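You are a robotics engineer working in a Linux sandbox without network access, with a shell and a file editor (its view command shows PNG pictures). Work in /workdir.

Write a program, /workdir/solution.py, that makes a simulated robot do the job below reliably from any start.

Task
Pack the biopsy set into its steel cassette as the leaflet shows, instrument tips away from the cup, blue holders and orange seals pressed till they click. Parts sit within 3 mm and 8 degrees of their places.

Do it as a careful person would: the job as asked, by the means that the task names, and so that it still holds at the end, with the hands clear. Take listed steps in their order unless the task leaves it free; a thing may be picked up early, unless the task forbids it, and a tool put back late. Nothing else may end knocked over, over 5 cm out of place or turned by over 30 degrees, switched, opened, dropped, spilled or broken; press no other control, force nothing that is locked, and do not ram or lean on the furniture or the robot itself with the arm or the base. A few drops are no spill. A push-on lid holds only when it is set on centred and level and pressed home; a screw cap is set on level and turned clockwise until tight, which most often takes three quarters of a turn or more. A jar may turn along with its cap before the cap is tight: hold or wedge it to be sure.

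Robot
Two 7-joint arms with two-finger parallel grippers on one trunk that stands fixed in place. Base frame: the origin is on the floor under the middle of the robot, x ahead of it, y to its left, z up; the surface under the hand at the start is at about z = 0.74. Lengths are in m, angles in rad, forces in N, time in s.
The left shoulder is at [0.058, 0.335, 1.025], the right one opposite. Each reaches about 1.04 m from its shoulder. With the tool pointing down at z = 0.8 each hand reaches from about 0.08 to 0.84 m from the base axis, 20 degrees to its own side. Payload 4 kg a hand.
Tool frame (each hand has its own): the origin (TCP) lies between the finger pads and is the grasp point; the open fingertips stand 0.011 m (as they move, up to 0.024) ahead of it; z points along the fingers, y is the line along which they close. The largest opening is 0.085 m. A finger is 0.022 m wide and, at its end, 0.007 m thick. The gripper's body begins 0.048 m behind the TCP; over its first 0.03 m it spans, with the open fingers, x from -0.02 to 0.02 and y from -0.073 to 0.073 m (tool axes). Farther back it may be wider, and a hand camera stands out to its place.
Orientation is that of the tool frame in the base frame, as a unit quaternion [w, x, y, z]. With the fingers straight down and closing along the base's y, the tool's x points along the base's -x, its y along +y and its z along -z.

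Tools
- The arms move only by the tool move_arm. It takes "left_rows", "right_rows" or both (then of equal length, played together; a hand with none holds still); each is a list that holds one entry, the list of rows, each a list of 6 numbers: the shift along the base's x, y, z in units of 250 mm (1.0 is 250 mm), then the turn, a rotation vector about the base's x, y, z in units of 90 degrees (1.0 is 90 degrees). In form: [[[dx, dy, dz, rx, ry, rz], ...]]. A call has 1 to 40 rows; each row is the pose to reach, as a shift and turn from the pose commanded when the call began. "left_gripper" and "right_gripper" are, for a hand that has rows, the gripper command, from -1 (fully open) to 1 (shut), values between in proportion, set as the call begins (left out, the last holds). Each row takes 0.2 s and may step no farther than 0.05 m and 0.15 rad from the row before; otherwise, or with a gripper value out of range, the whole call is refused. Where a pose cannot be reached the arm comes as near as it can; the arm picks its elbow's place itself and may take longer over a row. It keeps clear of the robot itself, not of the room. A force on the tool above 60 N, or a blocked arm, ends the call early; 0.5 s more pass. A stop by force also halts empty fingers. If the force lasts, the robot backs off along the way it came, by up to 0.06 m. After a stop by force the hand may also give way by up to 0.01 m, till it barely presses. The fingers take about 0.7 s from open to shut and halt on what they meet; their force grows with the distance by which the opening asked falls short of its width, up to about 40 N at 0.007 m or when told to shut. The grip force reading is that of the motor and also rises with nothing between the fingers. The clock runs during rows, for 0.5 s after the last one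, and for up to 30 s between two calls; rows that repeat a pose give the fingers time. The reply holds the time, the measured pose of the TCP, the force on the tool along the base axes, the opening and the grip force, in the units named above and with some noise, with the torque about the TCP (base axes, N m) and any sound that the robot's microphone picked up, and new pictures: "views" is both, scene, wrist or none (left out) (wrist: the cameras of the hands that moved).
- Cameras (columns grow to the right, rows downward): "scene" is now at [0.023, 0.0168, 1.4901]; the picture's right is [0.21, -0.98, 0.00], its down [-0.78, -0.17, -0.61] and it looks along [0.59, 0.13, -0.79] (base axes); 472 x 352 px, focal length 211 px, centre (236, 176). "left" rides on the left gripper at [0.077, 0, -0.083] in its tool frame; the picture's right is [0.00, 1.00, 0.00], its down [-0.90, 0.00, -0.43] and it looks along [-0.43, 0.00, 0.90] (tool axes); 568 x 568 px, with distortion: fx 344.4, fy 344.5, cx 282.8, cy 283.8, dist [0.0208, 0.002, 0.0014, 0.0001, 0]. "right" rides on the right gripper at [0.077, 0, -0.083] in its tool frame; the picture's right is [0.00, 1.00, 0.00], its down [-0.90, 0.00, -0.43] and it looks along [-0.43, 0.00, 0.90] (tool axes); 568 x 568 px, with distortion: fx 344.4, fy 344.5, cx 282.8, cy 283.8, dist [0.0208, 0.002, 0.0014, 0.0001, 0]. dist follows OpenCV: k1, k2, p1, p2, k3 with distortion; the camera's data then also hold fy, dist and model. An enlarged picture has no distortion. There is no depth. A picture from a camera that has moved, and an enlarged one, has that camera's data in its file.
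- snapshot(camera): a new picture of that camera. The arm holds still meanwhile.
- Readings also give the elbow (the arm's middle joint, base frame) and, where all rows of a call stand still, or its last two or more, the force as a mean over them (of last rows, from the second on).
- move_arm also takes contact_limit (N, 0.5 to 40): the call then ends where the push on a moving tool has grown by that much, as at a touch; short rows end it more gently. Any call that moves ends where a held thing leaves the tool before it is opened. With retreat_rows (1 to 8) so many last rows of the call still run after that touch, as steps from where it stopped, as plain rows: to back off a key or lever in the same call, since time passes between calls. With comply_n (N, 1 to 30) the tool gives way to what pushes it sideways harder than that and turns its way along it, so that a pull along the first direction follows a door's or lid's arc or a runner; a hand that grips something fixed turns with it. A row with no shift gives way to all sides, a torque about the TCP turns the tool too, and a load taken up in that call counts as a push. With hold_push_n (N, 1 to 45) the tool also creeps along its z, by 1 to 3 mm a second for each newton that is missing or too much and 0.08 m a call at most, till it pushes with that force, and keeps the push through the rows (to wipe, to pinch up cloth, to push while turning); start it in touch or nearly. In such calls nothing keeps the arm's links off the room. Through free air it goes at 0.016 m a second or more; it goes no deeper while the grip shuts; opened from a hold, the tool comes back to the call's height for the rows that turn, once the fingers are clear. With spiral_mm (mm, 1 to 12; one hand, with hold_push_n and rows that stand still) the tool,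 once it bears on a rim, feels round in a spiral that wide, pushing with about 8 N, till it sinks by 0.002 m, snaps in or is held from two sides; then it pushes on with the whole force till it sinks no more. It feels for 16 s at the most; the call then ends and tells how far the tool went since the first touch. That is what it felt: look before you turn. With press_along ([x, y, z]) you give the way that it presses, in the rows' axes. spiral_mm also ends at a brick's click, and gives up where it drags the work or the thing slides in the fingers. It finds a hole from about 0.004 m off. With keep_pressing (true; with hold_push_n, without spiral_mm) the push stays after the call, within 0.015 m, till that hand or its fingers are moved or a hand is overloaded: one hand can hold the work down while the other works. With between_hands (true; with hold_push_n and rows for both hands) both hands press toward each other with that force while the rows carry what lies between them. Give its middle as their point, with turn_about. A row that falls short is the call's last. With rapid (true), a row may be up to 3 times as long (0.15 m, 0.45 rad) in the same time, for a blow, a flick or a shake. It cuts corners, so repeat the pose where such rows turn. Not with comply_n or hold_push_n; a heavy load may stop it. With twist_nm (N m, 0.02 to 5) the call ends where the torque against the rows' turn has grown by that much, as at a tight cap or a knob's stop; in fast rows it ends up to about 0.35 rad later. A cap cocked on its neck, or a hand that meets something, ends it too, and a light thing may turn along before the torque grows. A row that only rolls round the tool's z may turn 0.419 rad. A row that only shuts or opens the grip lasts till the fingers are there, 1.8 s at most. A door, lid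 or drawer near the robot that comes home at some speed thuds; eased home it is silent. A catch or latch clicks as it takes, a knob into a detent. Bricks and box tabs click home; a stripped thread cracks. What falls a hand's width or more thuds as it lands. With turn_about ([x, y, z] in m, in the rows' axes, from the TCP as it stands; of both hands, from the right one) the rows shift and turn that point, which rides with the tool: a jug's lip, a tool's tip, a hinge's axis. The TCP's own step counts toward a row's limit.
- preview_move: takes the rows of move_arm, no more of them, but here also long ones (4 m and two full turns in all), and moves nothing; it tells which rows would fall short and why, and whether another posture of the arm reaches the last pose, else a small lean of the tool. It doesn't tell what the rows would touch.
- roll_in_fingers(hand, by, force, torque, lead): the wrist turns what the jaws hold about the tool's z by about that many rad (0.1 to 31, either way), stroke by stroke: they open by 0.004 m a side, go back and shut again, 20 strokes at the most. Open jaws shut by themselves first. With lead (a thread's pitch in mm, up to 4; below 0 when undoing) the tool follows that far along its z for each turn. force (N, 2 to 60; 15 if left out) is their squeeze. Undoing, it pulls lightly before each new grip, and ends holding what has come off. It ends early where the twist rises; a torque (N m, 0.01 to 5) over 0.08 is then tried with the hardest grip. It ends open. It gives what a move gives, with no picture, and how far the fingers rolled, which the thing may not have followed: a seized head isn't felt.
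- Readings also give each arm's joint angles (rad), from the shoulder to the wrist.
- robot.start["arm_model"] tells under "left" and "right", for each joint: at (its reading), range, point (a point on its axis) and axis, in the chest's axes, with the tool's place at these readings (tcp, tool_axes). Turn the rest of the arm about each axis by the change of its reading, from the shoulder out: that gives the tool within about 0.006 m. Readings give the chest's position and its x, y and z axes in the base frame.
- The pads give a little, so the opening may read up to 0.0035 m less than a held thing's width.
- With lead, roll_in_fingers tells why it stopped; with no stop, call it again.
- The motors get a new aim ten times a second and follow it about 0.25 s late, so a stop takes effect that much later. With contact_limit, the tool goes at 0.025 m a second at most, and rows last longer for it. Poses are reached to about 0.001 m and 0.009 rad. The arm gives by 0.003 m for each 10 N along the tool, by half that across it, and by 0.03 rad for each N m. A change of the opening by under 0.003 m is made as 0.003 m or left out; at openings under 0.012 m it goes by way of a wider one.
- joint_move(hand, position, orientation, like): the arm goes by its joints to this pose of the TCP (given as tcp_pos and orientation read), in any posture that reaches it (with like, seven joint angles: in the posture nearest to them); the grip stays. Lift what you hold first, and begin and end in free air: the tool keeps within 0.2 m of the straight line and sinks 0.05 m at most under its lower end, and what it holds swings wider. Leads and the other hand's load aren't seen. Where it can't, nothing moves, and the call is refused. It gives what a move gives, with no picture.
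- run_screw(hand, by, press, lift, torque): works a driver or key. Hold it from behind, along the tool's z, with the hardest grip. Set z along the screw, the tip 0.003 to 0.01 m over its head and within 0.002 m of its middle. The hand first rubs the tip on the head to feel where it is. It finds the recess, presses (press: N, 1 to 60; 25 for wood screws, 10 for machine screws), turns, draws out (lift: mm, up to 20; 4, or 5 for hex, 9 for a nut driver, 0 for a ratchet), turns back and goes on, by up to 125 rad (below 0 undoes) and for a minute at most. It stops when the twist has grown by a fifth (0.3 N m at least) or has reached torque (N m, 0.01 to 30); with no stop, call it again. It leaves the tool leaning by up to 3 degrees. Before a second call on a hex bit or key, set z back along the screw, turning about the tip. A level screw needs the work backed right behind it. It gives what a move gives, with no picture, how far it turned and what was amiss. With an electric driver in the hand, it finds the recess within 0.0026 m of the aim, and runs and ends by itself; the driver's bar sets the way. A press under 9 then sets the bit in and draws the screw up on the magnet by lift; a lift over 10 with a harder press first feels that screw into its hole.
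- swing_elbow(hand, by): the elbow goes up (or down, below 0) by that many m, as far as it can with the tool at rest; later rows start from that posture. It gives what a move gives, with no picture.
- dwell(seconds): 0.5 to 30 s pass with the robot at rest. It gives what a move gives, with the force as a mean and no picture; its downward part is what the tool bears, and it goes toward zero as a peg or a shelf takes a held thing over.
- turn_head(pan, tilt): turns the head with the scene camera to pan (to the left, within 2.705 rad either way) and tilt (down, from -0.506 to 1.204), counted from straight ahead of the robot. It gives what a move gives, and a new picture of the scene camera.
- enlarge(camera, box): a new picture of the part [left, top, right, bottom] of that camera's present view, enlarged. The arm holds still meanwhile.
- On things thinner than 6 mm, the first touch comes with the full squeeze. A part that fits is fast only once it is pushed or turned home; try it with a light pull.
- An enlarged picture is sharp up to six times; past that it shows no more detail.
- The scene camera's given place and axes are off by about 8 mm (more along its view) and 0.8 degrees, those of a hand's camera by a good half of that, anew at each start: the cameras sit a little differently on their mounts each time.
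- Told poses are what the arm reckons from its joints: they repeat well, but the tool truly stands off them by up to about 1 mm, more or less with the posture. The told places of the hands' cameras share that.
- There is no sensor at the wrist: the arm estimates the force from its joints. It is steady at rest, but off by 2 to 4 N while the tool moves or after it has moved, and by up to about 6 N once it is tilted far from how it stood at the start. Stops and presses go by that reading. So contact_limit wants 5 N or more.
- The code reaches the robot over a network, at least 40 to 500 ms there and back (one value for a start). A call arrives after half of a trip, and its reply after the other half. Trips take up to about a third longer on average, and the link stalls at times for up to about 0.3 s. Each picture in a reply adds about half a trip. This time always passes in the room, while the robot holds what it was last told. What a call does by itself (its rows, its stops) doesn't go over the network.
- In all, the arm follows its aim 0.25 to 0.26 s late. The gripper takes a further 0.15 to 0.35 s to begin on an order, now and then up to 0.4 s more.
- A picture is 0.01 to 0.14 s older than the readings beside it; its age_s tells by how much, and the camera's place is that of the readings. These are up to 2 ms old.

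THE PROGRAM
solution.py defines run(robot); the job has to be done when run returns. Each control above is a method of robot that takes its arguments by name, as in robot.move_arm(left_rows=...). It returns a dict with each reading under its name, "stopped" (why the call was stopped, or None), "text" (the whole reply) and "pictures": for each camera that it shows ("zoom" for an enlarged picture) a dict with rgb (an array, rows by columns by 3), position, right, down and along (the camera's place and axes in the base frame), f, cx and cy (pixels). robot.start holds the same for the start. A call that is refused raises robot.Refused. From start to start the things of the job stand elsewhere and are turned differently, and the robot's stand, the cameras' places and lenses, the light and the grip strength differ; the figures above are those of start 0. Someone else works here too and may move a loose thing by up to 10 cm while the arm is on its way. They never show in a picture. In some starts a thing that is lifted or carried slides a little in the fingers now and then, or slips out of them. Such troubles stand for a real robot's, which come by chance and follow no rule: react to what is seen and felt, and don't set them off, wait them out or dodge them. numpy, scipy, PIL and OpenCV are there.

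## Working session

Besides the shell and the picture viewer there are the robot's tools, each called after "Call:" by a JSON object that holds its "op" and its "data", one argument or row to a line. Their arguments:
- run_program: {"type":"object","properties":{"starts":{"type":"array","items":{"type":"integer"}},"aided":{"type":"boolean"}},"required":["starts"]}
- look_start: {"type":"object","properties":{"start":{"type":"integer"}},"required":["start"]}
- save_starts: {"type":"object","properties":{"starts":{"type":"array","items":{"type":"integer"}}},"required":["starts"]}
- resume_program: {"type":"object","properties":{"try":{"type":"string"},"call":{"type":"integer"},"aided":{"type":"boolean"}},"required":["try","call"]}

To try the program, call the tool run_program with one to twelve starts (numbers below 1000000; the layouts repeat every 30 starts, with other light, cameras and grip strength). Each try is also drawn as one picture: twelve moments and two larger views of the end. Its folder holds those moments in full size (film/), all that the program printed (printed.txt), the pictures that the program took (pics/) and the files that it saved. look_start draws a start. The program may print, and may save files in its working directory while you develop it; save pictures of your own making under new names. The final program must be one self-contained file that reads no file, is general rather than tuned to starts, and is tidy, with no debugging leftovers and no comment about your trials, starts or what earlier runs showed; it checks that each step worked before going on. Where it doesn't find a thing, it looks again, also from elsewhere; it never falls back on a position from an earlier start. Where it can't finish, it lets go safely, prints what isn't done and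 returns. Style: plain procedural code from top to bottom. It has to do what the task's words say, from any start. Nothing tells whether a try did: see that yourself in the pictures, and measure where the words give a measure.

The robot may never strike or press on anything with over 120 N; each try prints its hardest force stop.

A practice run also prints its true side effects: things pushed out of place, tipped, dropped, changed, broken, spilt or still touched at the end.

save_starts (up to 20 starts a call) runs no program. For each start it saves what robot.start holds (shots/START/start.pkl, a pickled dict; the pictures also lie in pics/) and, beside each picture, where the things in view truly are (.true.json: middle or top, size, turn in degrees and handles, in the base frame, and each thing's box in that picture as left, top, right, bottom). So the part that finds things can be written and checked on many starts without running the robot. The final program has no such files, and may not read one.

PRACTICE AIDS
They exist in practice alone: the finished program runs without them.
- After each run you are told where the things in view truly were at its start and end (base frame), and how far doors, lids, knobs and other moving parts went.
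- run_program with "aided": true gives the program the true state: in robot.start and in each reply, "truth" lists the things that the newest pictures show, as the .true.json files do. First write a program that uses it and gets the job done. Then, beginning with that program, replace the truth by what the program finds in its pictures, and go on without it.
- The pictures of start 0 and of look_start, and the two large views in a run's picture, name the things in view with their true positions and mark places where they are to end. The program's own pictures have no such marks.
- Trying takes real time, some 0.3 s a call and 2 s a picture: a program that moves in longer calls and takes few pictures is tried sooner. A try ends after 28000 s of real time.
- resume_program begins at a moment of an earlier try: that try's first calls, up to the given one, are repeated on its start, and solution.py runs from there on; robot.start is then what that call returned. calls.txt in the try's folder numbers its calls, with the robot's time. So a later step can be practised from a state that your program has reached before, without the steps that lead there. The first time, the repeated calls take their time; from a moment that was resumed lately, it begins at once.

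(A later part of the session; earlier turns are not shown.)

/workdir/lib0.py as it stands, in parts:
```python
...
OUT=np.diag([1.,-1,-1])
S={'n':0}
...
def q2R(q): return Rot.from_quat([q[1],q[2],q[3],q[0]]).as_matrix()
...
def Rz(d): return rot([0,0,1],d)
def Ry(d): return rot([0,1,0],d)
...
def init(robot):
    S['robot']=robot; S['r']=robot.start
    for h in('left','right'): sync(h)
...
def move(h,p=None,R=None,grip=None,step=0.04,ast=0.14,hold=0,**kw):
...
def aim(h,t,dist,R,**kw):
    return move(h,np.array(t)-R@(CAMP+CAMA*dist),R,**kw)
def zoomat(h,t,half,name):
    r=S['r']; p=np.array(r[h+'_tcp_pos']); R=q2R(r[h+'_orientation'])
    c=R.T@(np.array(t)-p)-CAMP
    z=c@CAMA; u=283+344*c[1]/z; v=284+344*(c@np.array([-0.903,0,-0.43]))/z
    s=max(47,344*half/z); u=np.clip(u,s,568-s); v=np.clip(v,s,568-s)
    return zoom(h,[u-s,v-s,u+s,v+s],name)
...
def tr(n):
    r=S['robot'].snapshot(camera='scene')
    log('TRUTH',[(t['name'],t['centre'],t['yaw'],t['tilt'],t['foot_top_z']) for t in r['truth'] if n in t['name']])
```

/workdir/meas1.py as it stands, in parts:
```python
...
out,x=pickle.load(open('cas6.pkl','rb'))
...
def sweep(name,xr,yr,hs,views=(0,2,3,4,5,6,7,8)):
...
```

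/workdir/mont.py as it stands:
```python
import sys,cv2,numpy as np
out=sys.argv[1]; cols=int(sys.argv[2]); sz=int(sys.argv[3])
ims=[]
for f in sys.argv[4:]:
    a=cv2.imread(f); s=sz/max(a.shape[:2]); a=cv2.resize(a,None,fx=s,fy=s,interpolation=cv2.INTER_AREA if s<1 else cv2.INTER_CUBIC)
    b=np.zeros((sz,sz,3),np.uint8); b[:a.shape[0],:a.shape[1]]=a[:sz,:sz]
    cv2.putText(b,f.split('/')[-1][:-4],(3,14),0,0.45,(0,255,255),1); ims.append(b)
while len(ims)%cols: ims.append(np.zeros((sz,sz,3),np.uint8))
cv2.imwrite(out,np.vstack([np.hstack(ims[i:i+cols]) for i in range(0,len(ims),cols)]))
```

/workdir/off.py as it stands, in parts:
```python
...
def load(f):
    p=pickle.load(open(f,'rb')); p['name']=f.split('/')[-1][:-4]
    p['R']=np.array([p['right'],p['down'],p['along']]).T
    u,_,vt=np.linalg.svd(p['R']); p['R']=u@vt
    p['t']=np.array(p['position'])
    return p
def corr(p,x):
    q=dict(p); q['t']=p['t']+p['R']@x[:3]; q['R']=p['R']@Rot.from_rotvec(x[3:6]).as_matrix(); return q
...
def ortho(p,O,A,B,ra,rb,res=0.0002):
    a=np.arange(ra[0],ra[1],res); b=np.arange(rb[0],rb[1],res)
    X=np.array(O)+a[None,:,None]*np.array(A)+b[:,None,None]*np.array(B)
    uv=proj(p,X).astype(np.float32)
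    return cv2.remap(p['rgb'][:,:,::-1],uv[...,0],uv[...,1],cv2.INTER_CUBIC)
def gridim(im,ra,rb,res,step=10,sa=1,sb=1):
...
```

Call:
{"op": "run_program", "data": {
  "starts": [6],
  "aided": true
}}

```text
start 6: the program ran to its end; ended at 174 s after 116 calls; force stops 0; side effects: none; picture: runs/008_start6/film.png
truly, at the start (base frame, m): ball probe middle [0.468, 0.104, 0.765], turned 180.0 degrees; blunt obturator middle [0.468, 0.172, 0.765], turned 180.0 degrees; tissue tamper middle [0.468, 0.07, 0.765], turned 180.0 degrees; depth gauge middle [0.467, 0.139, 0.765], turned -180.0 degrees; white guide bush middle [0.56, -0.325, 0.762], turned -90.0 degrees; black guide bush middle [0.56, -0.365, 0.762], turned -90.0 degrees; pink guide bush middle [0.668, -0.459, 0.754], turned -77.0 degrees; small steel cup middle [0.443, -0.499, 0.754], turned -86.0 degrees; steam indicator vial middle [0.716, -0.221, 0.756], turned -80.0 degrees; cassette lid middle [0.452, -0.1, 0.766], turned -90.0 degrees; notched silicone bar middle [0.659, 0.107, 0.754], turned -51.0 degrees; notched silicone bar middle [0.426, 0.284, 0.746], turned 26.0 degrees; silicone guide block middle [0.645, -0.355, 0.755], turned -90.0 degrees; tamper seal middle [0.342, -0.371, 0.749], turned -94.0 degrees; tamper seal middle [0.588, -0.469, 0.748], turned -125.0 degrees; biopsy set board middle [0.535, -0.1, 0.755], turned -90.0 degrees
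truly, at the end (base frame, m): ball probe middle [0.468, 0.104, 0.765], turned 180.0 degrees; blunt obturator middle [0.468, 0.172, 0.765], turned -180.0 degrees; tissue tamper middle [0.468, 0.07, 0.765], turned -180.0 degrees; depth gauge middle [0.468, 0.139, 0.765], turned -180.0 degrees; white guide bush middle [0.567, -0.187, 0.78], turned -90.0 degrees; black guide bush middle [0.592, -0.186, 0.775], turned -90.0 degrees; small steel cup middle [0.443, -0.499, 0.754], turned -86.0 degrees; steam indicator vial middle [0.716, -0.221, 0.756], turned -80.0 degrees; cassette lid middle [0.452, -0.1, 0.766], turned -90.0 degrees; notched silicone bar middle [0.659, 0.107, 0.754], turned -51.0 degrees; notched silicone bar middle [0.426, 0.284, 0.746], turned 26.0 degrees; silicone guide block middle [0.592, -0.187, 0.76], turned -90.0 degrees; instrument cassette middle [0.616, -0.101, 0.775], turned -90.0 degrees; biopsy set board middle [0.535, -0.1, 0.755], turned -90.0 degrees; biopsy set leaflet middle [0.859, -0.141, 0.873], turned -96.0 degrees
```

```bash
cd /workdir && d=runs/008_start6; sed 's/^right //; s/stop None//; s/ \[\]//; s/  */ /g' $d/log.txt | cut -c1-260
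```

```text
t 17.2 to [ 0.45 -0.33 0.79] err mm [-0.5 -0.1 0.2] deg [-0.23 -0.23 0. ] F [0.8, -0.1, 2.6] w 0.0 32.0 
t 20.4 to [ 0.45 -0.33 0.755] err mm [ 0. 0.1 17. ] deg [-0.23 -0.11 0. ] F [0.1, -0.9, 2.9] w 0.0 32.1 stop stopped in row 12 (right hand): the force on the tool changed by as much as was asked; the commanded pose now lies on the row's line, as far along as t
[ 0.45 -0.3299 0.772 ]
[ 0.45 -0.3299 0.772 ] [0.0, -0.9, 2.3]
t 23.2 to [ 0.45 -0.33 0.79] err mm [-0.4 0.3 -0.1] deg [-0. -0.11 0. ] F [1.1, -0.1, 1.5] w 0.0 32.0 
t 24.9 to [ 0.45 -0.33 0.79] err mm [ 0. -0.1 -0.1] deg [0.34 0.34 0. ] F [0.3, 1.0, -0.3] w 0.0361 0.2 
t 28.2 to [ 0.45 -0.33 0.755] err mm [ 0.2 0. 16. ] deg [0.23 0.34 0. ] F [0.9, -0.1, -0.1] w 0.0361 0.0 stop stopped in row 13 (right hand): the force on the tool changed by as much as was asked; the commanded pose now lies on the row's line, as far along as 
[ 0.4502 -0.33 0.771 ]
[ 0.4502 -0.33 0.771 ] [0.9, -0.3, -0.3]
t 31.0 to [ 0.45 -0.33 0.79] err mm [0.1 0. 0.1] deg [ 0.11 -0.11 -0. ] F [1.4, 0.1, 0.5] w 0.0361 0.1 
t 32.8 to [ 0.45 -0.33 0.79] err mm [-0.1 0. -0.2] deg [ 0.23 -0.11 0. ] F [1.5, -0.6, 0.9] w 0.0851 0.1 
t 37.4 to [ 0.45 -0.33 0.755] err mm [-0.3 0.1 3.8] deg [ 0. -0.11 -0.11] F [1.1, 0.5, 0.7] w 0.0851 0.7 stop stopped in row 18 (right hand): the force on the tool changed by as much as was asked; the commanded pose now lies on the row's line, as far along as 
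[ 0.4497 -0.3299 0.7588]
[ 0.4496 -0.3299 0.7588] [0.9, 0.4, 0.3]
t 40.1 to [ 0.45 -0.33 0.79] err mm [ 0.2 0.4 -0.1] deg [ 0.11 -0. 0. ] F [0.8, 0.2, 0.7] w 0.0851 0.1 
t 42.1 to [ 0.645 -0.355 0.83 ] err mm [ 0.9 -0.4 -0.2] deg [0.11 0. 0. ] F [0.6, -0.4, 0.5] w 0.0403 0.0 
t 43.3 to [ 0.645 -0.355 0.778] err mm [ 0.6 0. -0.2] deg [ 0. -0.23 0. ] F [1.4, 0.1, 2.1] w 0.0403 0.0 
 settle [-0.6 0. 0.2] [0. 0.23 0. ]
t 44.5 to [ 0.6444 -0.355 0.7782] err mm [-0.3 -0.1 -0.3] deg [ 0. -0.46 0. ] F [1.6, 0.8, 1.8] w 0.0403 0.0 
 settle [0.9 0.1 0.1] [0. 0.23 0. ]
t 45.7 to [ 0.6453 -0.3549 0.7783] err mm [-0. -0.2 -0.3] deg [ 0.11 -0.11 -0. ] F [2.1, 0.1, 0.6] w 0.0403 0.1 
 settle [-0.3 0.1 0. ] [-0.11 -0.34 0. ]
t 46.9 to [ 0.645 -0.3548 0.7783] err mm [ 0.3 -0.4 -0.2] deg [0.23 0.23 0. ] F [2.1, 0.1, 0.6] w 0.0403 0.0 
 settle [-0.3 0.2 -0.1] [-0.11 -0.34 0. ]
t 48.0 to [ 0.6447 -0.3546 0.7782] err mm [ 0.5 -0.6 0. ] deg [ 0.23 -0. 0. ] F [2.1, -0.1, 0.6] w 0.0403 0.0 
t 50.4 to [ 0.6447 -0.3546 0.7782] err mm [ 0.5 -0.5 0.1] deg [ 0.23 -0. 0. ] F [2.5, 0.3, 0.9] w 0.0228 40.6 
t 51.6 to [ 0.645 -0.355 0.84 ] err mm [ 0. -0.6 -0.3] deg [0.23 0.11 0. ] F [-0.7, -0.5, -0.7] w 0.0228 40.5 
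t 54.9 to [ 0.591 -0.186 0.842] err mm [ 0.2 -0.8 -0.2] deg [ 0.23 -0. 0. ] F [1.7, 0.2, -0.6] w 0.0228 40.8 
t 56.9 to [ 0.591 -0.186 0.79 ] err mm [ 0.3 -0.1 0.2] deg [ 0.23 -0. 0. ] F [-0.5, -0.8, -0.4] w 0.0239 41.0 
 settle [-0.3 0.1 -0.2] [0. 0.23 0. ]
t 58.1 to [ 0.5907 -0.1859 0.7898] err mm [ 0.6 -0.3 0.4] deg [ 0.23 -0.23 0. ] F [-0.6, -0.7, -0.4] w 0.0239 40.5 
 settle [-0.3 0.2 -0.2] [0. 0.23 0. ]
t 59.3 to [ 0.5904 -0.1857 0.7896] err mm [-0.5 -0.6 -0.1] deg [-0.23 0.11 0. ] F [0.7, -0.9, 1.0] w 0.0239 40.8 
 settle [1.1 0.3 0.5] [ 0.46 -0.34 0. ]
t 60.5 to [ 0.5915 -0.1854 0.7901] err mm [ 0.1 0. -0.2] deg [-0.23 -0.11 -0. ] F [0.4, -0.3, 0.9] w 0.0239 40.7 
 settle [-0.6 -0.6 0.1] [0. 0.23 0. ]
t 61.6 to [ 0.5909 -0.186 0.7902] err mm [ 0. -0.1 -0.3] deg [-0.23 -0.34 -0. ] F [0.3, 0.1, 1.7] w 0.0239 40.8 
t 63.4 to [ 0.5909 -0.186 0.7892] err mm [ 0. 0.2 -0.1] deg [-0.23 -0.34 -0. ] F [0.1, 0.4, 1.8] w 0.0239 40.6 
t 64.9 to [ 0.5909 -0.186 0.7882] err mm [-0.2 0. -0.4] deg [-0.23 -0.34 -0. ] F [0.5, 0.4, 1.5] w 0.0239 40.7 
t 66.2 to [ 0.5909 -0.186 0.7872] err mm [-0.1 0. 0.8] deg [-0.23 -0.34 -0. ] F [0.5, 0.5, 1.6] w 0.0239 41.2 
t 67.6 to [ 0.5909 -0.186 0.7862] err mm [-0.1 0.1 0.5] deg [-0.23 -0.34 -0. ] F [0.2, 0.5, 1.4] w 0.0239 41.2 
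t 68.9 to [ 0.5909 -0.186 0.7852] err mm [ 0. -0.1 0.3] deg [-0.23 -0.34 -0. ] F [-0.1, 0.7, 1.5] w 0.0239 40.6 
t 70.3 to [ 0.5909 -0.186 0.7842] err mm [-0.1 -0.1 0.4] deg [-0.23 -0.34 -0. ] F [0.3, 1.2, 1.8] w 0.0239 41.2 
t 71.7 to [ 0.5909 -0.186 0.7832] err mm [0. 0. 0.5] deg [-0.23 -0.34 -0. ] F [0.6, 0.4, 1.5] w 0.0239 40.4 
t 73.0 to [ 0.5909 -0.186 0.7822] err mm [0.3 0. 1.4] deg [-0.23 -0.34 -0. ] F [0.9, 0.4, 4.0] w 0.0239 40.4 
t 74.4 to [ 0.5909 -0.186 0.7812] err mm [0.4 0.1 2.4] deg [-0.23 -0.34 -0. ] F [0.4, 0.2, 5.8] w 0.0239 40.4 
t 75.8 to [ 0.5909 -0.186 0.7802] err mm [0.8 0.2 2.9] deg [-0.23 -0.46 -0. ] F [-0.2, 0.1, 7.5] w 0.0239 40.9 
t 77.2 to [ 0.5909 -0.186 0.7792] err mm [0.6 0.3 3.9] deg [-0.23 -0.46 -0. ] F [0.5, 0.1, 8.8] w 0.0239 41.0 
t 78.6 to [ 0.5909 -0.186 0.7782] err mm [0.6 0.4 4.9] deg [-0.23 -0.46 -0. ] F [0.1, -0.3, 10.4] w 0.0239 40.9 
t 79.9 to [ 0.5909 -0.186 0.7772] err mm [0.9 0.4 5.8] deg [-0.11 -0.23 -0. ] F [-0.8, -1.0, 12.2] w 0.0239 40.7 
t 81.3 to [ 0.5909 -0.186 0.7762] err mm [0.9 0.3 6.8] deg [ 0. -0.34 0.11] F [-1.2, -0.3, 13.6] w 0.0239 40.4 
t 82.7 to [ 0.5909 -0.186 0.7752] err mm [0.4 0. 7.1] deg [-0.11 -0.34 -0. ] F [-2.4, -1.6, 13.5] w 0.0239 40.9 ['heard: snap']
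t 84.1 to [ 0.5909 -0.186 0.7742] err mm [0.4 0. 8.1] deg [-0.11 -0.23 -0. ] F [-3.9, -1.7, 15.7] w 0.0239 41.0 
t 85.5 to [ 0.5909 -0.186 0.7732] err mm [0.5 0. 9.1] deg [-0.11 -0.23 -0. ] F [-4.6, -1.9, 17.4] w 0.0239 41.3 
t 86.9 to [ 0.5909 -0.186 0.7722] err mm [ 0.6 0. 10.1] deg [-0.11 -0.34 -0. ] F [-3.3, -2.0, 18.4] w 0.0239 40.3 
t 88.3 to [ 0.5909 -0.186 0.7712] err mm [ 0.7 0.1 11.1] deg [-0.11 -0.34 -0. ] F [-3.9, -2.2, 20.2] w 0.0239 41.1 
t 89.7 to [ 0.5909 -0.186 0.7702] err mm [ 0.7 0.1 12.1] deg [-0.11 -0.34 0.11] F [-4.5, -2.4, 21.8] w 0.0239 40.8 
t 91.0 to [ 0.5909 -0.186 0.7692] err mm [ 0.8 0.1 13.1] deg [-0.11 -0.34 0.11] F [-5.2, -2.6, 23.6] w 0.0239 40.5 
t 92.4 to [ 0.5909 -0.186 0.7682] err mm [ 0.9 0.1 14.1] deg [-0.11 -0.34 0.11] F [-5.8, -2.8, 25.3] w 0.0239 40.7 
t 93.8 to [ 0.5909 -0.186 0.7672] err mm [ 1.1 0.5 15. ] deg [-0.11 -0.34 0.11] F [-6.4, -3.0, 26.9] w 0.0239 40.8 
t 95.1 to [ 0.5909 -0.186 0.7662] err mm [ 1.2 0.5 16. ] deg [-0.11 -0.34 0.11] F [-6.6, -2.0, 28.4] w 0.0239 41.0 
TRUTH [('silicone guide block', [0.592, -0.186, 0.76], -90.0, 0, [0.752, 0.767])]
t 97.4 to [ 0.5909 -0.186 0.7682] err mm [ 1.3 0.5 14. ] deg [-0.11 -0.34 0.11] F [-5.6, -1.7, 25.1] w 0.0239 40.7 
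t 100.4 to [ 0.5909 -0.186 0.7682] err mm [ 1. 1.2 14. ] deg [-0.11 -0.34 0.11] F [0.4, 1.6, 1.5] w 0.0334 0.0 
t 101.5 to [ 0.5909 -0.186 0.8382] err mm [ 0.1 -0.8 0.4] deg [-0.11 -0.34 0.11] F [1.8, 1.9, -1.2] w 0.0334 0.0 
TRUTH [('silicone guide block', [0.592, -0.187, 0.76], -90.0, 0, [0.752, 0.767])]
t 104.7 to [ 0.56 -0.325 0.86 ] err mm [-0.1 -0.3 0.3] deg [ 0.23 -0.11 0.11] F [2.0, 2.2, 0.2] w 0.0247 0.1 
t 106.7 to [ 0.56 -0.325 0.79 ] err mm [0.4 0.2 0. ] deg [ 0.23 -0.11 0.11] F [1.1, 0.4, 0.7] w 0.0247 0.0 
 settle [-0.4 -0.2 0. ] [-0.23 0.11 -0.11]
t 107.8 to [ 0.5596 -0.3252 0.79 ] err mm [0.9 0. 0.2] deg [-0.11 -0.23 0.23] F [1.0, 1.1, 0.6] w 0.0247 0.0 
 settle [-0.5 0.2 -0.2] [ 0.34 0.11 -0.11]
t 109.0 to [ 0.5591 -0.325 0.7898] err mm [ 0.3 -0.2 0.2] deg [ 0.11 -0.34 0.34] F [0.9, 0.6, 0.4] w 0.0247 0.0 
 settle [0.6 0.2 0. ] [-0.23 0.11 -0.11]
t 110.2 to [ 0.5597 -0.3248 0.7898] err mm [ 0.7 -0.2 0.3] deg [-0. -0.11 -0.11] F [0.7, 1.1, 0.7] w 0.0247 0.1 
 settle [-0.4 0. -0.1] [ 0.11 -0.23 0.46]
t 111.4 to [ 0.5593 -0.3248 0.7897] err mm [ 1. -0.2 0.6] deg [-0.11 0.11 0.11] F [0.9, 0.7, 0.9] w 0.0247 0.0 
t 113.8 to [ 0.5593 -0.3248 0.7897] err mm [ 0.5 -0.1 0.4] deg [-0.11 0.11 0. ] F [0.7, 0.3, 1.8] w 0.0129 40.6 
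t 115.7 to [ 0.56 -0.325 0.86 ] err mm [-0.2 -0.5 -0.8] deg [-0.11 0.11 0. ] F [0.4, 0.8, 0.2] w 0.0129 41.1 
t 117.7 to [ 0.566 -0.186 0.857] err mm [ 0.4 -0.7 -0.7] deg [-0.23 0.11 0. ] F [0.5, -0.1, 0.9] w 0.0129 40.8 
t 119.6 to [ 0.566 -0.186 0.813] err mm [-0.1 -0.2 -0.6] deg [0.12 0. 0.11] F [0.0, 1.0, 1.7] w 0.0129 40.6 
 settle [0.1 0.2 0.6] [-0.11 -0.11 -0.23]
t 120.8 to [ 0.5661 -0.1858 0.8136] err mm [-0.1 -0.3 -0. ] deg [0.23 0.11 0.34] F [0.3, 0.9, 1.6] w 0.0129 40.9 
 settle [ 0. 0.1 -0.6] [-0.11 -0.11 -0.23]
t 121.9 to [ 0.5661 -0.1857 0.813 ] err mm [ 0. 0.2 -0. ] deg [0. 0. 0.11] F [-0.8, 0.6, 1.9] w 0.0129 40.7 
 settle [-0.1 -0.5 0. ] [0.23 0.11 0.23]
t 123.1 to [ 0.566 -0.1862 0.813 ] err mm [-0.1 -0.4 -0. ] deg [-0.23 -0.11 -0.11] F [-0.7, 0.9, 1.9] w 0.0129 41.2 
 settle [0.1 0.6 0. ] [0.23 0.11 0.23]
t 124.3 to [ 0.5661 -0.1856 0.813 ] err mm [ 0.2 -0.2 -0. ] deg [ 0.12 -0.34 0.23] F [0.3, 1.6, 1.7] w 0.0129 40.7 
t 126.1 to [ 0.5661 -0.1856 0.811 ] err mm [ 0.2 0. -0.6] deg [ 0.12 -0.34 0.23] F [1.1, 1.7, 2.3] w 0.0129 40.6 
t 127.5 to [ 0.5661 -0.1856 0.809 ] err mm [0.4 0.1 0.3] deg [ 0.12 -0.34 0.23] F [1.6, 1.6, 2.8] w 0.0129 41.2 
t 128.9 to [ 0.5661 -0.1856 0.807 ] err mm [0.4 0.1 2.3] deg [ 0.12 -0.34 0.23] F [0.7, 1.3, 5.8] w 0.0129 40.6 
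t 130.3 to [ 0.5661 -0.1856 0.805 ] err mm [0.5 0.1 4.3] deg [ 0.12 -0.34 0.23] F [-0.4, 0.9, 9.3] w 0.0129 40.8 
t 131.7 to [ 0.5661 -0.1856 0.803 ] err mm [0.6 0.2 6.3] deg [ 0.12 -0.34 0.23] F [-1.4, 0.5, 12.8] w 0.0129 40.8 
t 134.2 to [ 0.5661 -0.1856 0.803 ] err mm [ 1.3 -0.1 6.3] deg [ 0.12 -0.23 0.23] F [1.9, 1.4, 1.6] w 0.0217 0.0 
t 135.6 to [ 0.5661 -0.1856 0.873 ] err mm [ 0.3 -0.5 0.5] deg [ 0.12 -0.34 0.23] F [1.7, 1.1, 0.2] w 0.0217 0.0 
TRUTH [('white guide bush', [0.567, -0.187, 0.78], -90.0, 3, [0.765, 0.795])]
t 138.2 to [ 0.56 -0.365 0.86 ] err mm [ 0.1 -0.1 0.1] deg [ 0.34 -0.11 0.34] F [1.2, 0.4, -0.3] w 0.0247 0.0 
t 139.5 to [ 0.56 -0.365 0.79 ] err mm [ 0.1 -0.5 -0.3] deg [-0.11 0. 0.34] F [0.5, 1.7, 2.1] w 0.0247 0.0 
 settle [-0.1 0.5 0.3] [ 0.11 0. -0.34]
t 140.7 to [ 0.5599 -0.3645 0.7903] err mm [ 0.2 0. -0.2] deg [-0.23 -0.11 -0. ] F [0.7, 1.7, 2.4] w 0.0247 0.0 
 settle [-0.1 -0.5 -0.1] [0.11 0.11 0.34]
t 141.9 to [ 0.5598 -0.365 0.7902] err mm [-0. -0.5 -0.3] deg [ 0. -0.23 0.11] F [0.8, 0.5, 1.3] w 0.0247 0.0 
 settle [0.2 0.5 0.1] [-0.23 0.11 -0.11]
t 143.0 to [ 0.56 -0.3645 0.7903] err mm [-0.1 -0.7 -0.4] deg [ 0.23 -0.34 0.23] F [0.8, 0.5, 1.2] w 0.0247 0.0 
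 settle [0.1 0.2 0.1] [-0.23 0.11 -0.11]
t 144.2 to [ 0.5601 -0.3643 0.7904] err mm [-0. 0.3 -0.4] deg [-0.11 -0.46 0.35] F [1.3, -0.9, 1.0] w 0.0247 0.1 
t 146.8 to [ 0.5601 -0.3643 0.7904] err mm [ 0.3 0.2 -0. ] deg [-0.11 0. 0.35] F [0.9, -1.2, 0.6] w 0.0133 40.9 
t 148.1 to [ 0.56 -0.365 0.86 ] err mm [0.1 0. 0. ] deg [-0.11 -0.23 0.35] F [1.8, -1.3, 2.0] w 0.0133 40.8 
t 150.3 to [ 0.592 -0.186 0.857] err mm [ 0.2 0. -0.1] deg [-0.23 -0.11 0.35] F [2.2, 0.0, -0.1] w 0.0133 41.2 
t 151.5 to [ 0.592 -0.186 0.813] err mm [ 0.5 -0.2 -0.8] deg [-0.11 -0.11 0.35] F [1.0, 0.8, 1.0] w 0.0133 40.4 
 settle [-0.5 0.2 0.8] [ 0.34 -0.23 -0.11]
t 152.7 to [ 0.5915 -0.1858 0.8138] err mm [ 0.9 -0.5 0.5] deg [ 0.11 -0. 0. ] F [0.9, 1.4, 0.9] w 0.0133 40.8 
 settle [-0.4 0.3 -1.3] [-0.23 -0.11 0.34]
t 153.8 to [ 0.5911 -0.1855 0.8125] err mm [-0.3 0.3 0.3] deg [-0.23 0.23 0.11] F [1.0, 0.2, -0.2] w 0.0129 40.6 
 settle [ 1.2 -0.8 0.2] [ 0.34 -0.23 -0.11]
t 155.0 to [ 0.5923 -0.1863 0.8127] err mm [ 0.6 -0.4 -0.2] deg [-0. -0.12 0.23] F [1.6, 1.1, 0.3] w 0.0129 40.3 
 settle [-0.9 0.7 0.5] [-0.23 0.34 -0.11]
t 156.2 to [ 0.5914 -0.1856 0.8132] err mm [ 0.3 -0.6 -1.2] deg [-0.11 -0.23 0.23] F [1.0, -0.3, 1.0] w 0.0129 40.7 
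t 158.0 to [ 0.5914 -0.1856 0.8112] err mm [ 0.5 -0.6 -0.5] deg [-0. -0.23 0.23] F [1.3, -0.7, 2.0] w 0.0129 41.1 
t 159.3 to [ 0.5914 -0.1856 0.8092] err mm [ 0.3 -0.3 0.1] deg [-0. -0.23 0.23] F [0.7, -1.5, 1.5] w 0.0129 40.9 
t 160.7 to [ 0.5914 -0.1856 0.8072] err mm [ 0.6 -0.5 1.1] deg [-0. -0.34 0.23] F [0.8, -1.9, 3.4] w 0.0129 40.9 
t 162.1 to [ 0.5914 -0.1856 0.8052] err mm [ 0.6 -0.5 3.1] deg [-0. -0.34 0.23] F [-0.4, -2.2, 7.3] w 0.0129 40.9 
t 163.5 to [ 0.5914 -0.1856 0.8032] err mm [ 0.5 -0.5 4.9] deg [-0.12 -0.34 0.23] F [-1.6, -2.4, 10.2] w 0.0129 40.5 
t 164.9 to [ 0.5914 -0.1856 0.8012] err mm [ 0.5 -0.6 4.4] deg [-0. -0.34 0.23] F [-1.1, -1.0, 9.0] w 0.0129 41.0 
t 166.3 to [ 0.5914 -0.1856 0.7992] err mm [ 0.4 -0.2 5.6] deg [-0. -0.34 0.23] F [-2.2, -1.2, 10.7] w 0.0129 41.1 
t 167.7 to [ 0.5914 -0.1856 0.7972] err mm [ 0.7 -0.2 6.5] deg [-0. -0.34 0.23] F [-3.1, -1.3, 11.9] w 0.0129 40.7 
t 169.1 to [ 0.5914 -0.1856 0.7952] err mm [ 0.8 -0.5 7.8] deg [-0.12 -0.34 0.23] F [-4.5, -1.7, 15.3] w 0.0129 41.5 
t 171.9 to [ 0.5914 -0.1856 0.7952] err mm [ 0.8 -0.5 7.8] deg [-0. -0.34 0.23] F [0.0, 0.2, 0.5] w 0.0217 0.1 
t 173.1 to [ 0.5914 -0.1856 0.8652] err mm [-0.1 -0.5 0.3] deg [-0. -0.34 0.34] F [0.5, -0.8, 0.4] w 0.0217 0.0 
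TRUTH [('black guide bush', [0.592, -0.186, 0.775], -90.0, 1, [0.761, 0.79])]
```

```bash
cd /workdir && cat > e.py <<'E'
def run(robot):
    init(robot)
    h='right'
    move(h,[0.592,-0.187,0.85],OUT,grip=0.0,hold=3)
    aim(h,[0.58,-0.187,0.77],0.17,Rz(90)@Ry(10)@OUT); zoomat(h,[0.58,-0.187,0.775],0.04,'b')
    move(h,[0.592,-0.187,0.85],OUT)
    for x,z in((0.597,0.79),(0.563,0.795)):
        move(h,[x,-0.187,0.83])
        move(h,[x,-0.187,z+0.024+0.001])
        for k in range(12):
            r=move(h,S[h][0]-[0,0,0.002],hold=1)
            if r['stopped'] or abs(r[h+'_ft_force'][2])>25: break
        move(h,[x,-0.187,0.83]); tr('bush')
    aim(h,[0.58,-0.187,0.77],0.17,Rz(90)@Ry(10)@OUT); zoomat(h,[0.58,-0.187,0.775],0.04,'b')
E
cat lib0.py e.py > solution.py
```

```text
(no output)
```

Call:
{"op": "resume_program", "data": {
  "try": "008_start6",
  "call": 116,
  "aided": true
}}

```text
start 6: the program ran to its end; ended at 220 s after 37 calls; force stops 0; side effects: none; picture: runs/009_start6/film.png
truly, at the start (base frame, m): ball probe middle [0.468, 0.104, 0.765], turned 180.0 degrees; blunt obturator middle [0.468, 0.172, 0.765], turned 180.0 degrees; tissue tamper middle [0.468, 0.07, 0.765], turned 180.0 degrees; depth gauge middle [0.467, 0.139, 0.765], turned -180.0 degrees; white guide bush middle [0.56, -0.325, 0.762], turned -90.0 degrees; black guide bush middle [0.56, -0.365, 0.762], turned -90.0 degrees; pink guide bush middle [0.668, -0.459, 0.754], turned -77.0 degrees; small steel cup middle [0.443, -0.499, 0.754], turned -86.0 degrees; steam indicator vial middle [0.716, -0.221, 0.756], turned -80.0 degrees; cassette lid middle [0.452, -0.1, 0.766], turned -90.0 degrees; notched silicone bar middle [0.659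, 0.107, 0.754], turned -51.0 degrees; notched silicone bar middle [0.426, 0.284, 0.746], turned 26.0 degrees; silicone guide block middle [0.645, -0.355, 0.755], turned -90.0 degrees; tamper seal middle [0.342, -0.371, 0.749], turned -94.0 degrees; tamper seal middle [0.588, -0.469, 0.748], turned -125.0 degrees; biopsy set board middle [0.535, -0.1, 0.755], turned -90.0 degrees
truly, at the end (base frame, m): ball probe middle [0.468, 0.104, 0.765], turned -180.0 degrees; blunt obturator middle [0.468, 0.172, 0.765], turned -180.0 degrees; tissue tamper middle [0.468, 0.07, 0.765], turned -180.0 degrees; depth gauge middle [0.468, 0.139, 0.765], turned -180.0 degrees; white guide bush middle [0.568, -0.187, 0.771], turned -90.0 degrees; black guide bush middle [0.593, -0.186, 0.771], turned -90.0 degrees; small steel cup middle [0.443, -0.499, 0.754], turned -86.0 degrees; steam indicator vial middle [0.716, -0.221, 0.756], turned -80.0 degrees; cassette lid middle [0.452, -0.1, 0.766], turned -90.0 degrees; notched silicone bar middle [0.659, 0.107, 0.754], turned -51.0 degrees; notched silicone bar middle [0.426, 0.284, 0.746], turned 26.0 degrees; silicone guide block middle [0.592, -0.187, 0.76], turned -90.0 degrees; tamper seal middle [0.342, -0.371, 0.749], turned -94.0 degrees; tamper seal middle [0.588, -0.469, 0.748], turned -125.0 degrees; instrument cassette middle [0.616, -0.101, 0.775], turned -90.0 degrees; biopsy set board middle [0.535, -0.1, 0.755], turned -90.0 degrees
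```

```bash
cd /workdir && d=$(ls -d runs/009*); sed 's/^right //; s/stop None//; s/ \[\]//; s/  */ /g; s/deg \[[^]]*\]//; s/ w 0.*[0-9] $//' $d/log.txt | cut -c1-260; python3 mont.py m.png 4 440 $d/v*.png runs/008_start6/v00[23]*.png runs/008_start6/v006*.png
```

```text
t 175.5 to [ 0.592 -0.187 0.85 ] err mm [ 0.1 -0.1 -0.4]  F [1.4, 0.2, 1.5]
t 178.7 to [ 0.58 -0.1786 0.8401] err mm [ 0.5 -0.3 -0.9]  F [0.6, 0.6, 0.6]
t 182.3 to [ 0.592 -0.187 0.85 ] err mm [0.7 0.2 0. ]  F [-0.7, 1.1, -1.5]
t 183.3 to [ 0.597 -0.187 0.83 ] err mm [ 0.4 -0.7 0.1]  F [0.9, 0.6, 0.4]
t 184.3 to [ 0.597 -0.187 0.815] err mm [-0.1 0.1 -0.3]  F [1.6, -0.2, -0.2]
t 185.4 to [ 0.597 -0.187 0.813] err mm [0.1 0. 0.6]  F [0.1, 0.4, 2.5]
t 186.6 to [ 0.597 -0.187 0.811] err mm [0.2 0. 2.6]  F [-0.8, 0.1, 5.5]
t 187.8 to [ 0.597 -0.187 0.809] err mm [ 0.3 -0.1 4.6]  F [-1.7, -0.2, 8.6]
t 189.0 to [ 0.597 -0.187 0.807] err mm [ 0.6 -0.1 6.5]  F [-2.7, -0.6, 12.0]
t 190.1 to [ 0.597 -0.187 0.805] err mm [ 1.1 -0.1 8.6]  F [-3.6, -1.0, 15.1]
t 191.3 to [ 0.597 -0.187 0.803] err mm [1.2 0.3 9.1]  F [-2.3, -1.4, 15.9]
t 192.5 to [ 0.597 -0.187 0.801] err mm [ 1.3 0.3 11.1]  F [-3.3, -1.8, 18.1]
t 193.7 to [ 0.597 -0.187 0.799] err mm [ 1.5 0.3 12.6]  F [-4.1, -2.1, 20.6]
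t 194.8 to [ 0.597 -0.187 0.797] err mm [ 1.6 0. 12.3]  F [-2.5, -0.6, 20.2]
t 196.0 to [ 0.597 -0.187 0.795] err mm [ 1.7 0.1 14.3]  F [-5.0, -1.1, 24.5]
t 197.2 to [ 0.597 -0.187 0.793] err mm [ 1.7 0.1 16.3]  F [-6.3, -1.6, 27.7]
t 198.2 to [ 0.597 -0.187 0.83 ] err mm [-0.5 0. -1.1]  F [1.6, -0.3, -1.5]
TRUTH [('white guide bush', [0.567, -0.187, 0.78], -89.0, 3, [0.765, 0.795]), ('black guide bush', [0.593, -0.186, 0.771], -90.0, 4, [0.756, 0.786]), ('pink guide bush', [0.668, -0.459, 0.754], -77.0, 0, [0.74, 0.769])]
t 199.6 to [ 0.563 -0.187 0.83 ] err mm [-0.5 -0.6 -0.6]  F [1.0, -0.3, 0.1]
t 200.5 to [ 0.563 -0.187 0.82 ] err mm [ 0.3 -0.3 -0.5]  F [-0.4, -0.6, 1.2]
t 201.7 to [ 0.563 -0.187 0.818] err mm [ 0.4 -0.3 0.4]  F [-0.1, 0.0, 1.5]
t 202.9 to [ 0.563 -0.187 0.816] err mm [0.6 0.1 1.8]  F [0.5, 0.3, 4.4]
t 204.1 to [ 0.563 -0.187 0.814] err mm [1.3 0.5 2.4]  F [0.3, 0.1, 5.8]
t 205.2 to [ 0.563 -0.187 0.812] err mm [1.4 0.1 3.6]  F [0.8, 0.7, 6.7]
t 206.4 to [ 0.563 -0.187 0.81 ] err mm [1.8 0.5 4.5]  F [-0.6, -0.8, 8.9]
t 207.6 to [ 0.563 -0.187 0.808] err mm [1.9 0.4 6.3]  F [-1.5, -0.3, 11.6]
t 208.8 to [ 0.563 -0.187 0.806] err mm [1.8 0.7 6.4]  F [-0.2, 0.4, 11.4]
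t 209.9 to [ 0.563 -0.187 0.804] err mm [2. 0.6 8.3]  F [-2.5, 0.1, 15.3]
t 211.1 to [ 0.563 -0.187 0.802] err mm [1.6 0.6 8.6]  F [-1.3, -0.3, 13.8]
t 212.3 to [ 0.563 -0.187 0.8 ] err mm [1.8 0.8 9.4]  F [-3.0, -0.4, 15.4]
t 213.4 to [ 0.563 -0.187 0.798] err mm [ 1.8 0.7 10.9]  F [-4.5, -0.8, 18.7]
t 214.6 to [ 0.563 -0.187 0.796] err mm [ 1.9 0.7 12.9]  F [-5.7, -1.3, 22.2]
t 215.6 to [ 0.563 -0.187 0.83 ] err mm [-0.5 0.2 -0.3]  F [-1.1, -0.6, -0.2]
TRUTH [('white guide bush', [0.568, -0.187, 0.771], -90.0, 0, [0.756, 0.785]), ('black guide bush', [0.593, -0.186, 0.771], -90.0, 4, [0.756, 0.786]), ('pink guide bush', [0.668, -0.459, 0.754], -77.0, 0, [0.74, 0.769])]
t 219.2 to [ 0.58 -0.1786 0.8401] err mm [ 0.6 0.4 -0.1]  F [0.8, 0.1, 0.5]
```

View /workdir/m.png

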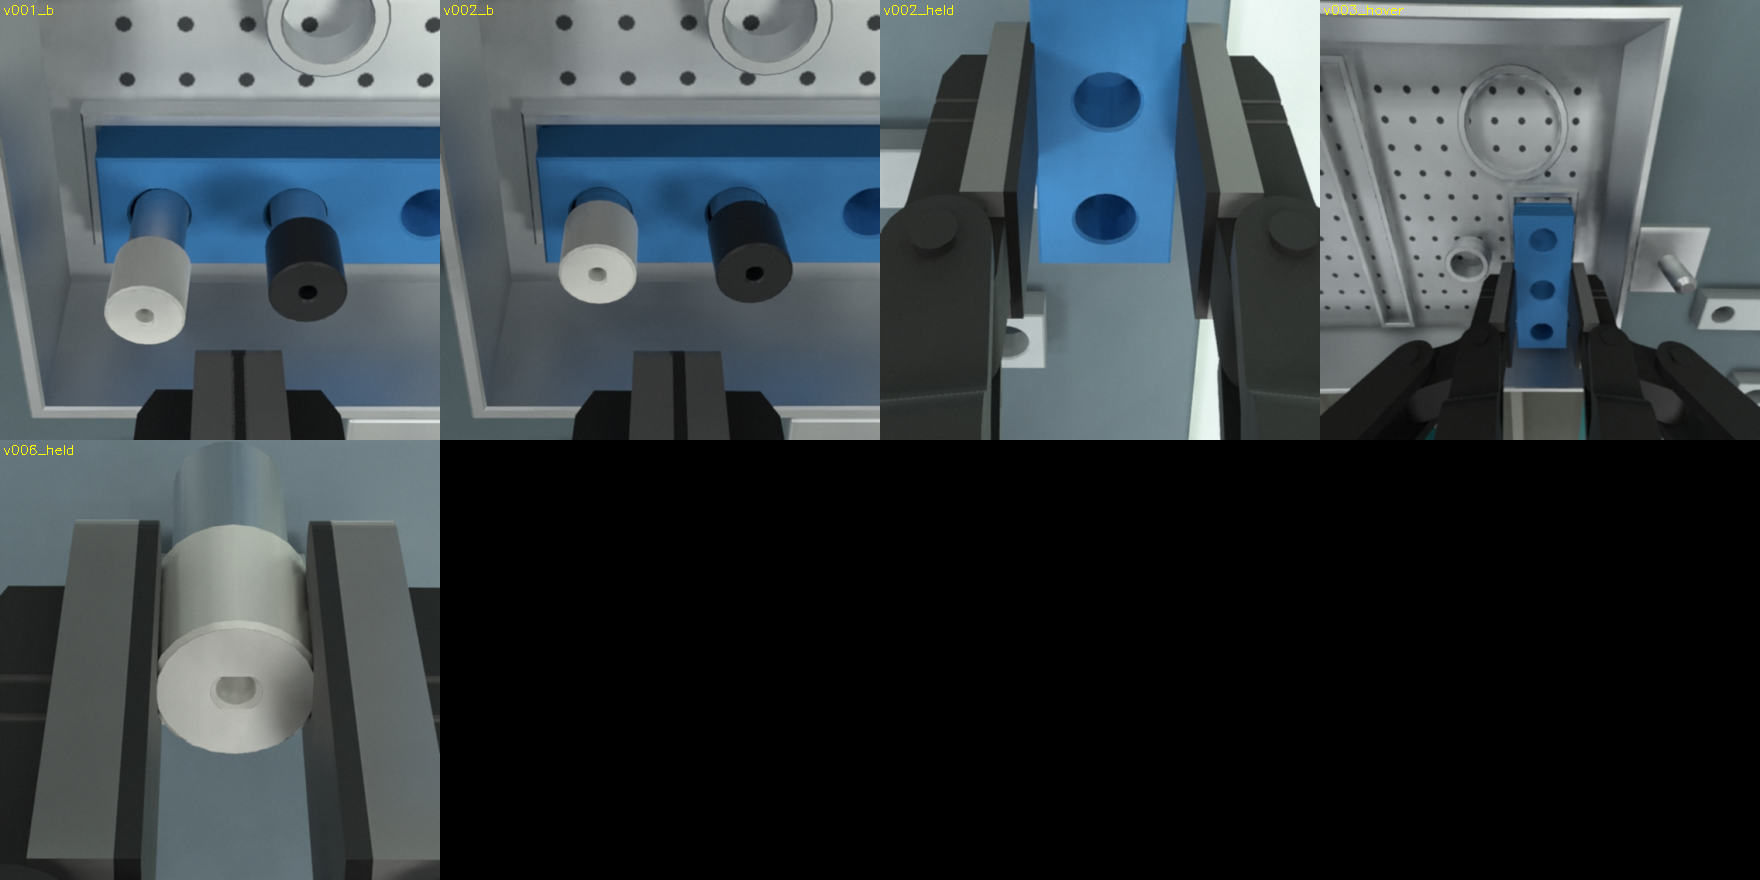

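```bash
cd /workdir && cat > meas4.py <<'E'
exec(open('meas1.py').read().split("sweep('slotB'")[0])
W={f.split('/')[-1][:4]:load(f) for f in sorted(glob.glob('runs/007_start6/v0*.pkl'))}
M=[]
for k,v in W.items():
    l=v['last']; Rt=q2R(l['right_orientation']); pt=np.array(l['right_tcp_pos'])
    M.append(np.r_[Rt.T@(v['t']-pt),(Rt.T@v['R']).T.ravel()])
print(np.mean(M,0),np.std(M,0))
for s in range(0,10,3):
    st=pickle.load(open(f'shots/{s}/start.pkl','rb'))
    for h in('left','right'):
        v=st['pictures'][h]; Rt=q2R(st[h+'_orientation'])
        print(s,h,Rt.T@(v['position']-np.array(st[h+'_tcp_pos'])),Rt.T@v['along'],v['f'],v['rgb'].shape,st[h+'_tcp_pos'],st['chest position'])
st=pickle.load(open(f'shots/0/start.pkl','rb'))
for h in('left','right'):
    m=st['arm_model'][h]; T=np.eye(4); out=[]
    for a,p,q in zip(m['axis'],m['point'],m['at']):
        out.append(np.r_[T[:3,:3]@a,T[:3,:3]@p+T[:3,3]])
        J=np.eye(4); J[:3,:3]=Rot.from_rotvec(-q*np.array(a)/np.linalg.norm(a)).as_matrix(); J[:3,3]=p-J[:3,:3]@p; T=T@J
    print(h); print(np.array(out).round(3)); print(T[:3,:3]@m['tcp']+T[:3,3],(T[:3,:3]@np.array(m['tool_axes']).T).round(3).tolist())
ims=[]
for k in('v034','v035','v037','v039'):
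    v=corr(W[k],x); l=v['last']; Rt=q2R(l['left_orientation']); pt=np.array(l['left_tcp_pos'])
    if k!='v039': ims.append(gridim(ortho(v,pt-Rt[:,0]*0.008,-Rt[:,1],-Rt[:,2],(-0.005,0.085),(-0.03,0.13),0.0002),(-0.005,0.085),(-0.03,0.13),0.0002,10,1,-1))
    else: ims.append(gridim(ortho(v,pt,Rt[:,0],-Rt[:,2],(-0.08,0.12),(-0.04,0.28),0.0004),(-0.08,0.12),(-0.04,0.28),0.0004,20,1,-1))
cv2.imwrite('m.png',np.hstack([i[:800] for i in ims]))
E
python3 meas4.py 2>&1 | grep -v Warn
```

```text
[ 0.0779  0.0018 -0.0825 -0.0002  1.     -0.0004 -0.9021 -0.0004 -0.4315 -0.4315  0.0003  0.9021] [0.0002 0.0002 0.0003 0.0015 0.     0.0017 0.0005 0.0016 0.0011 0.0011 0.0015 0.0005]
0 left [ 0.0778  0.0005 -0.0836] [-0.43    0.0024  0.9029] 344.4 (568, 568, 3) [0.4504, 0.3048, 1.0821] [-0.0001, 0.0001, 1.0248]
0 right [ 0.0781  0.0017 -0.0825] [-0.4304  0.0027  0.9027] 344.4 (568, 568, 3) [0.5295, -0.1228, 1.0129] [-0.0001, 0.0001, 1.0248]
3 left [ 0.0773  0.0008 -0.0838] [-0.4292  0.0009  0.9032] 344.4 (568, 568, 3) [0.4843, 0.2464, 1.0295] [-0.0, 0.0001, 1.0247]
3 right [ 0.0781  0.0016 -0.0827] [-0.4281  0.0023  0.9038] 344.4 (568, 568, 3) [0.5002, -0.2131, 1.0142] [-0.0, 0.0001, 1.0247]
6 left [ 0.0749  0.0006 -0.0789] [-0.4286 -0.0004  0.9035] 344.4 (568, 568, 3) [0.3749, 0.0288, 1.0526] [-0.0, -0.0001, 1.0248]
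6 right [ 0.078   0.002  -0.0826] [-0.4273 -0.0011  0.9042] 344.4 (568, 568, 3) [0.4621, -0.2864, 1.0248] [-0.0, -0.0001, 1.0248]
9 left [ 0.0772  0.0007 -0.0835] [-0.431   0.0019  0.9023] 344.4 (568, 568, 3) [0.5227, 0.148, 1.0184] [0.0001, -0.0001, 1.0249]
9 right [ 0.078   0.0017 -0.0824] [-0.4311  0.0015  0.9023] 344.4 (568, 568, 3) [0.5034, -0.2045, 1.051] [0.0001, -0.0001, 1.0249]
left
[[ 0.     0.    -1.     0.06   0.33  -0.128]
 [-0.     1.     0.     0.06   0.335  0.   ]
 [-0.     0.     1.     0.06   0.342  0.21 ]
 [-0.     1.    -0.     0.06   0.335  0.421]
 [-0.     0.     1.     0.06   0.329  0.629]
 [-0.     1.     0.     0.06   0.329  0.735]
 [-0.    -0.     1.     0.06   0.329  0.902]]
[0.0601 0.3287 1.0446] [[-1.0, -0.0, -0.0], [0.0, -1.0, -0.0], [-0.0, -0.0, 1.0]]
right
[[ 0.     0.     1.     0.06  -0.33  -0.128]
 [-0.     1.     0.     0.06  -0.335 -0.   ]
 [ 0.    -0.    -1.     0.06  -0.342  0.21 ]
 [-0.     1.    -0.     0.06  -0.335  0.421]
 [ 0.    -0.    -1.     0.06  -0.329  0.629]
 [-0.     1.    -0.     0.06  -0.329  0.735]
 [ 0.    -0.    -1.     0.06  -0.329  0.903]]
[ 0.0599 -0.3286  1.0447] [[-1.0, 0.0, -0.0], [-0.0, -1.0, 0.0], [-0.0, 0.0, 1.0]]
```

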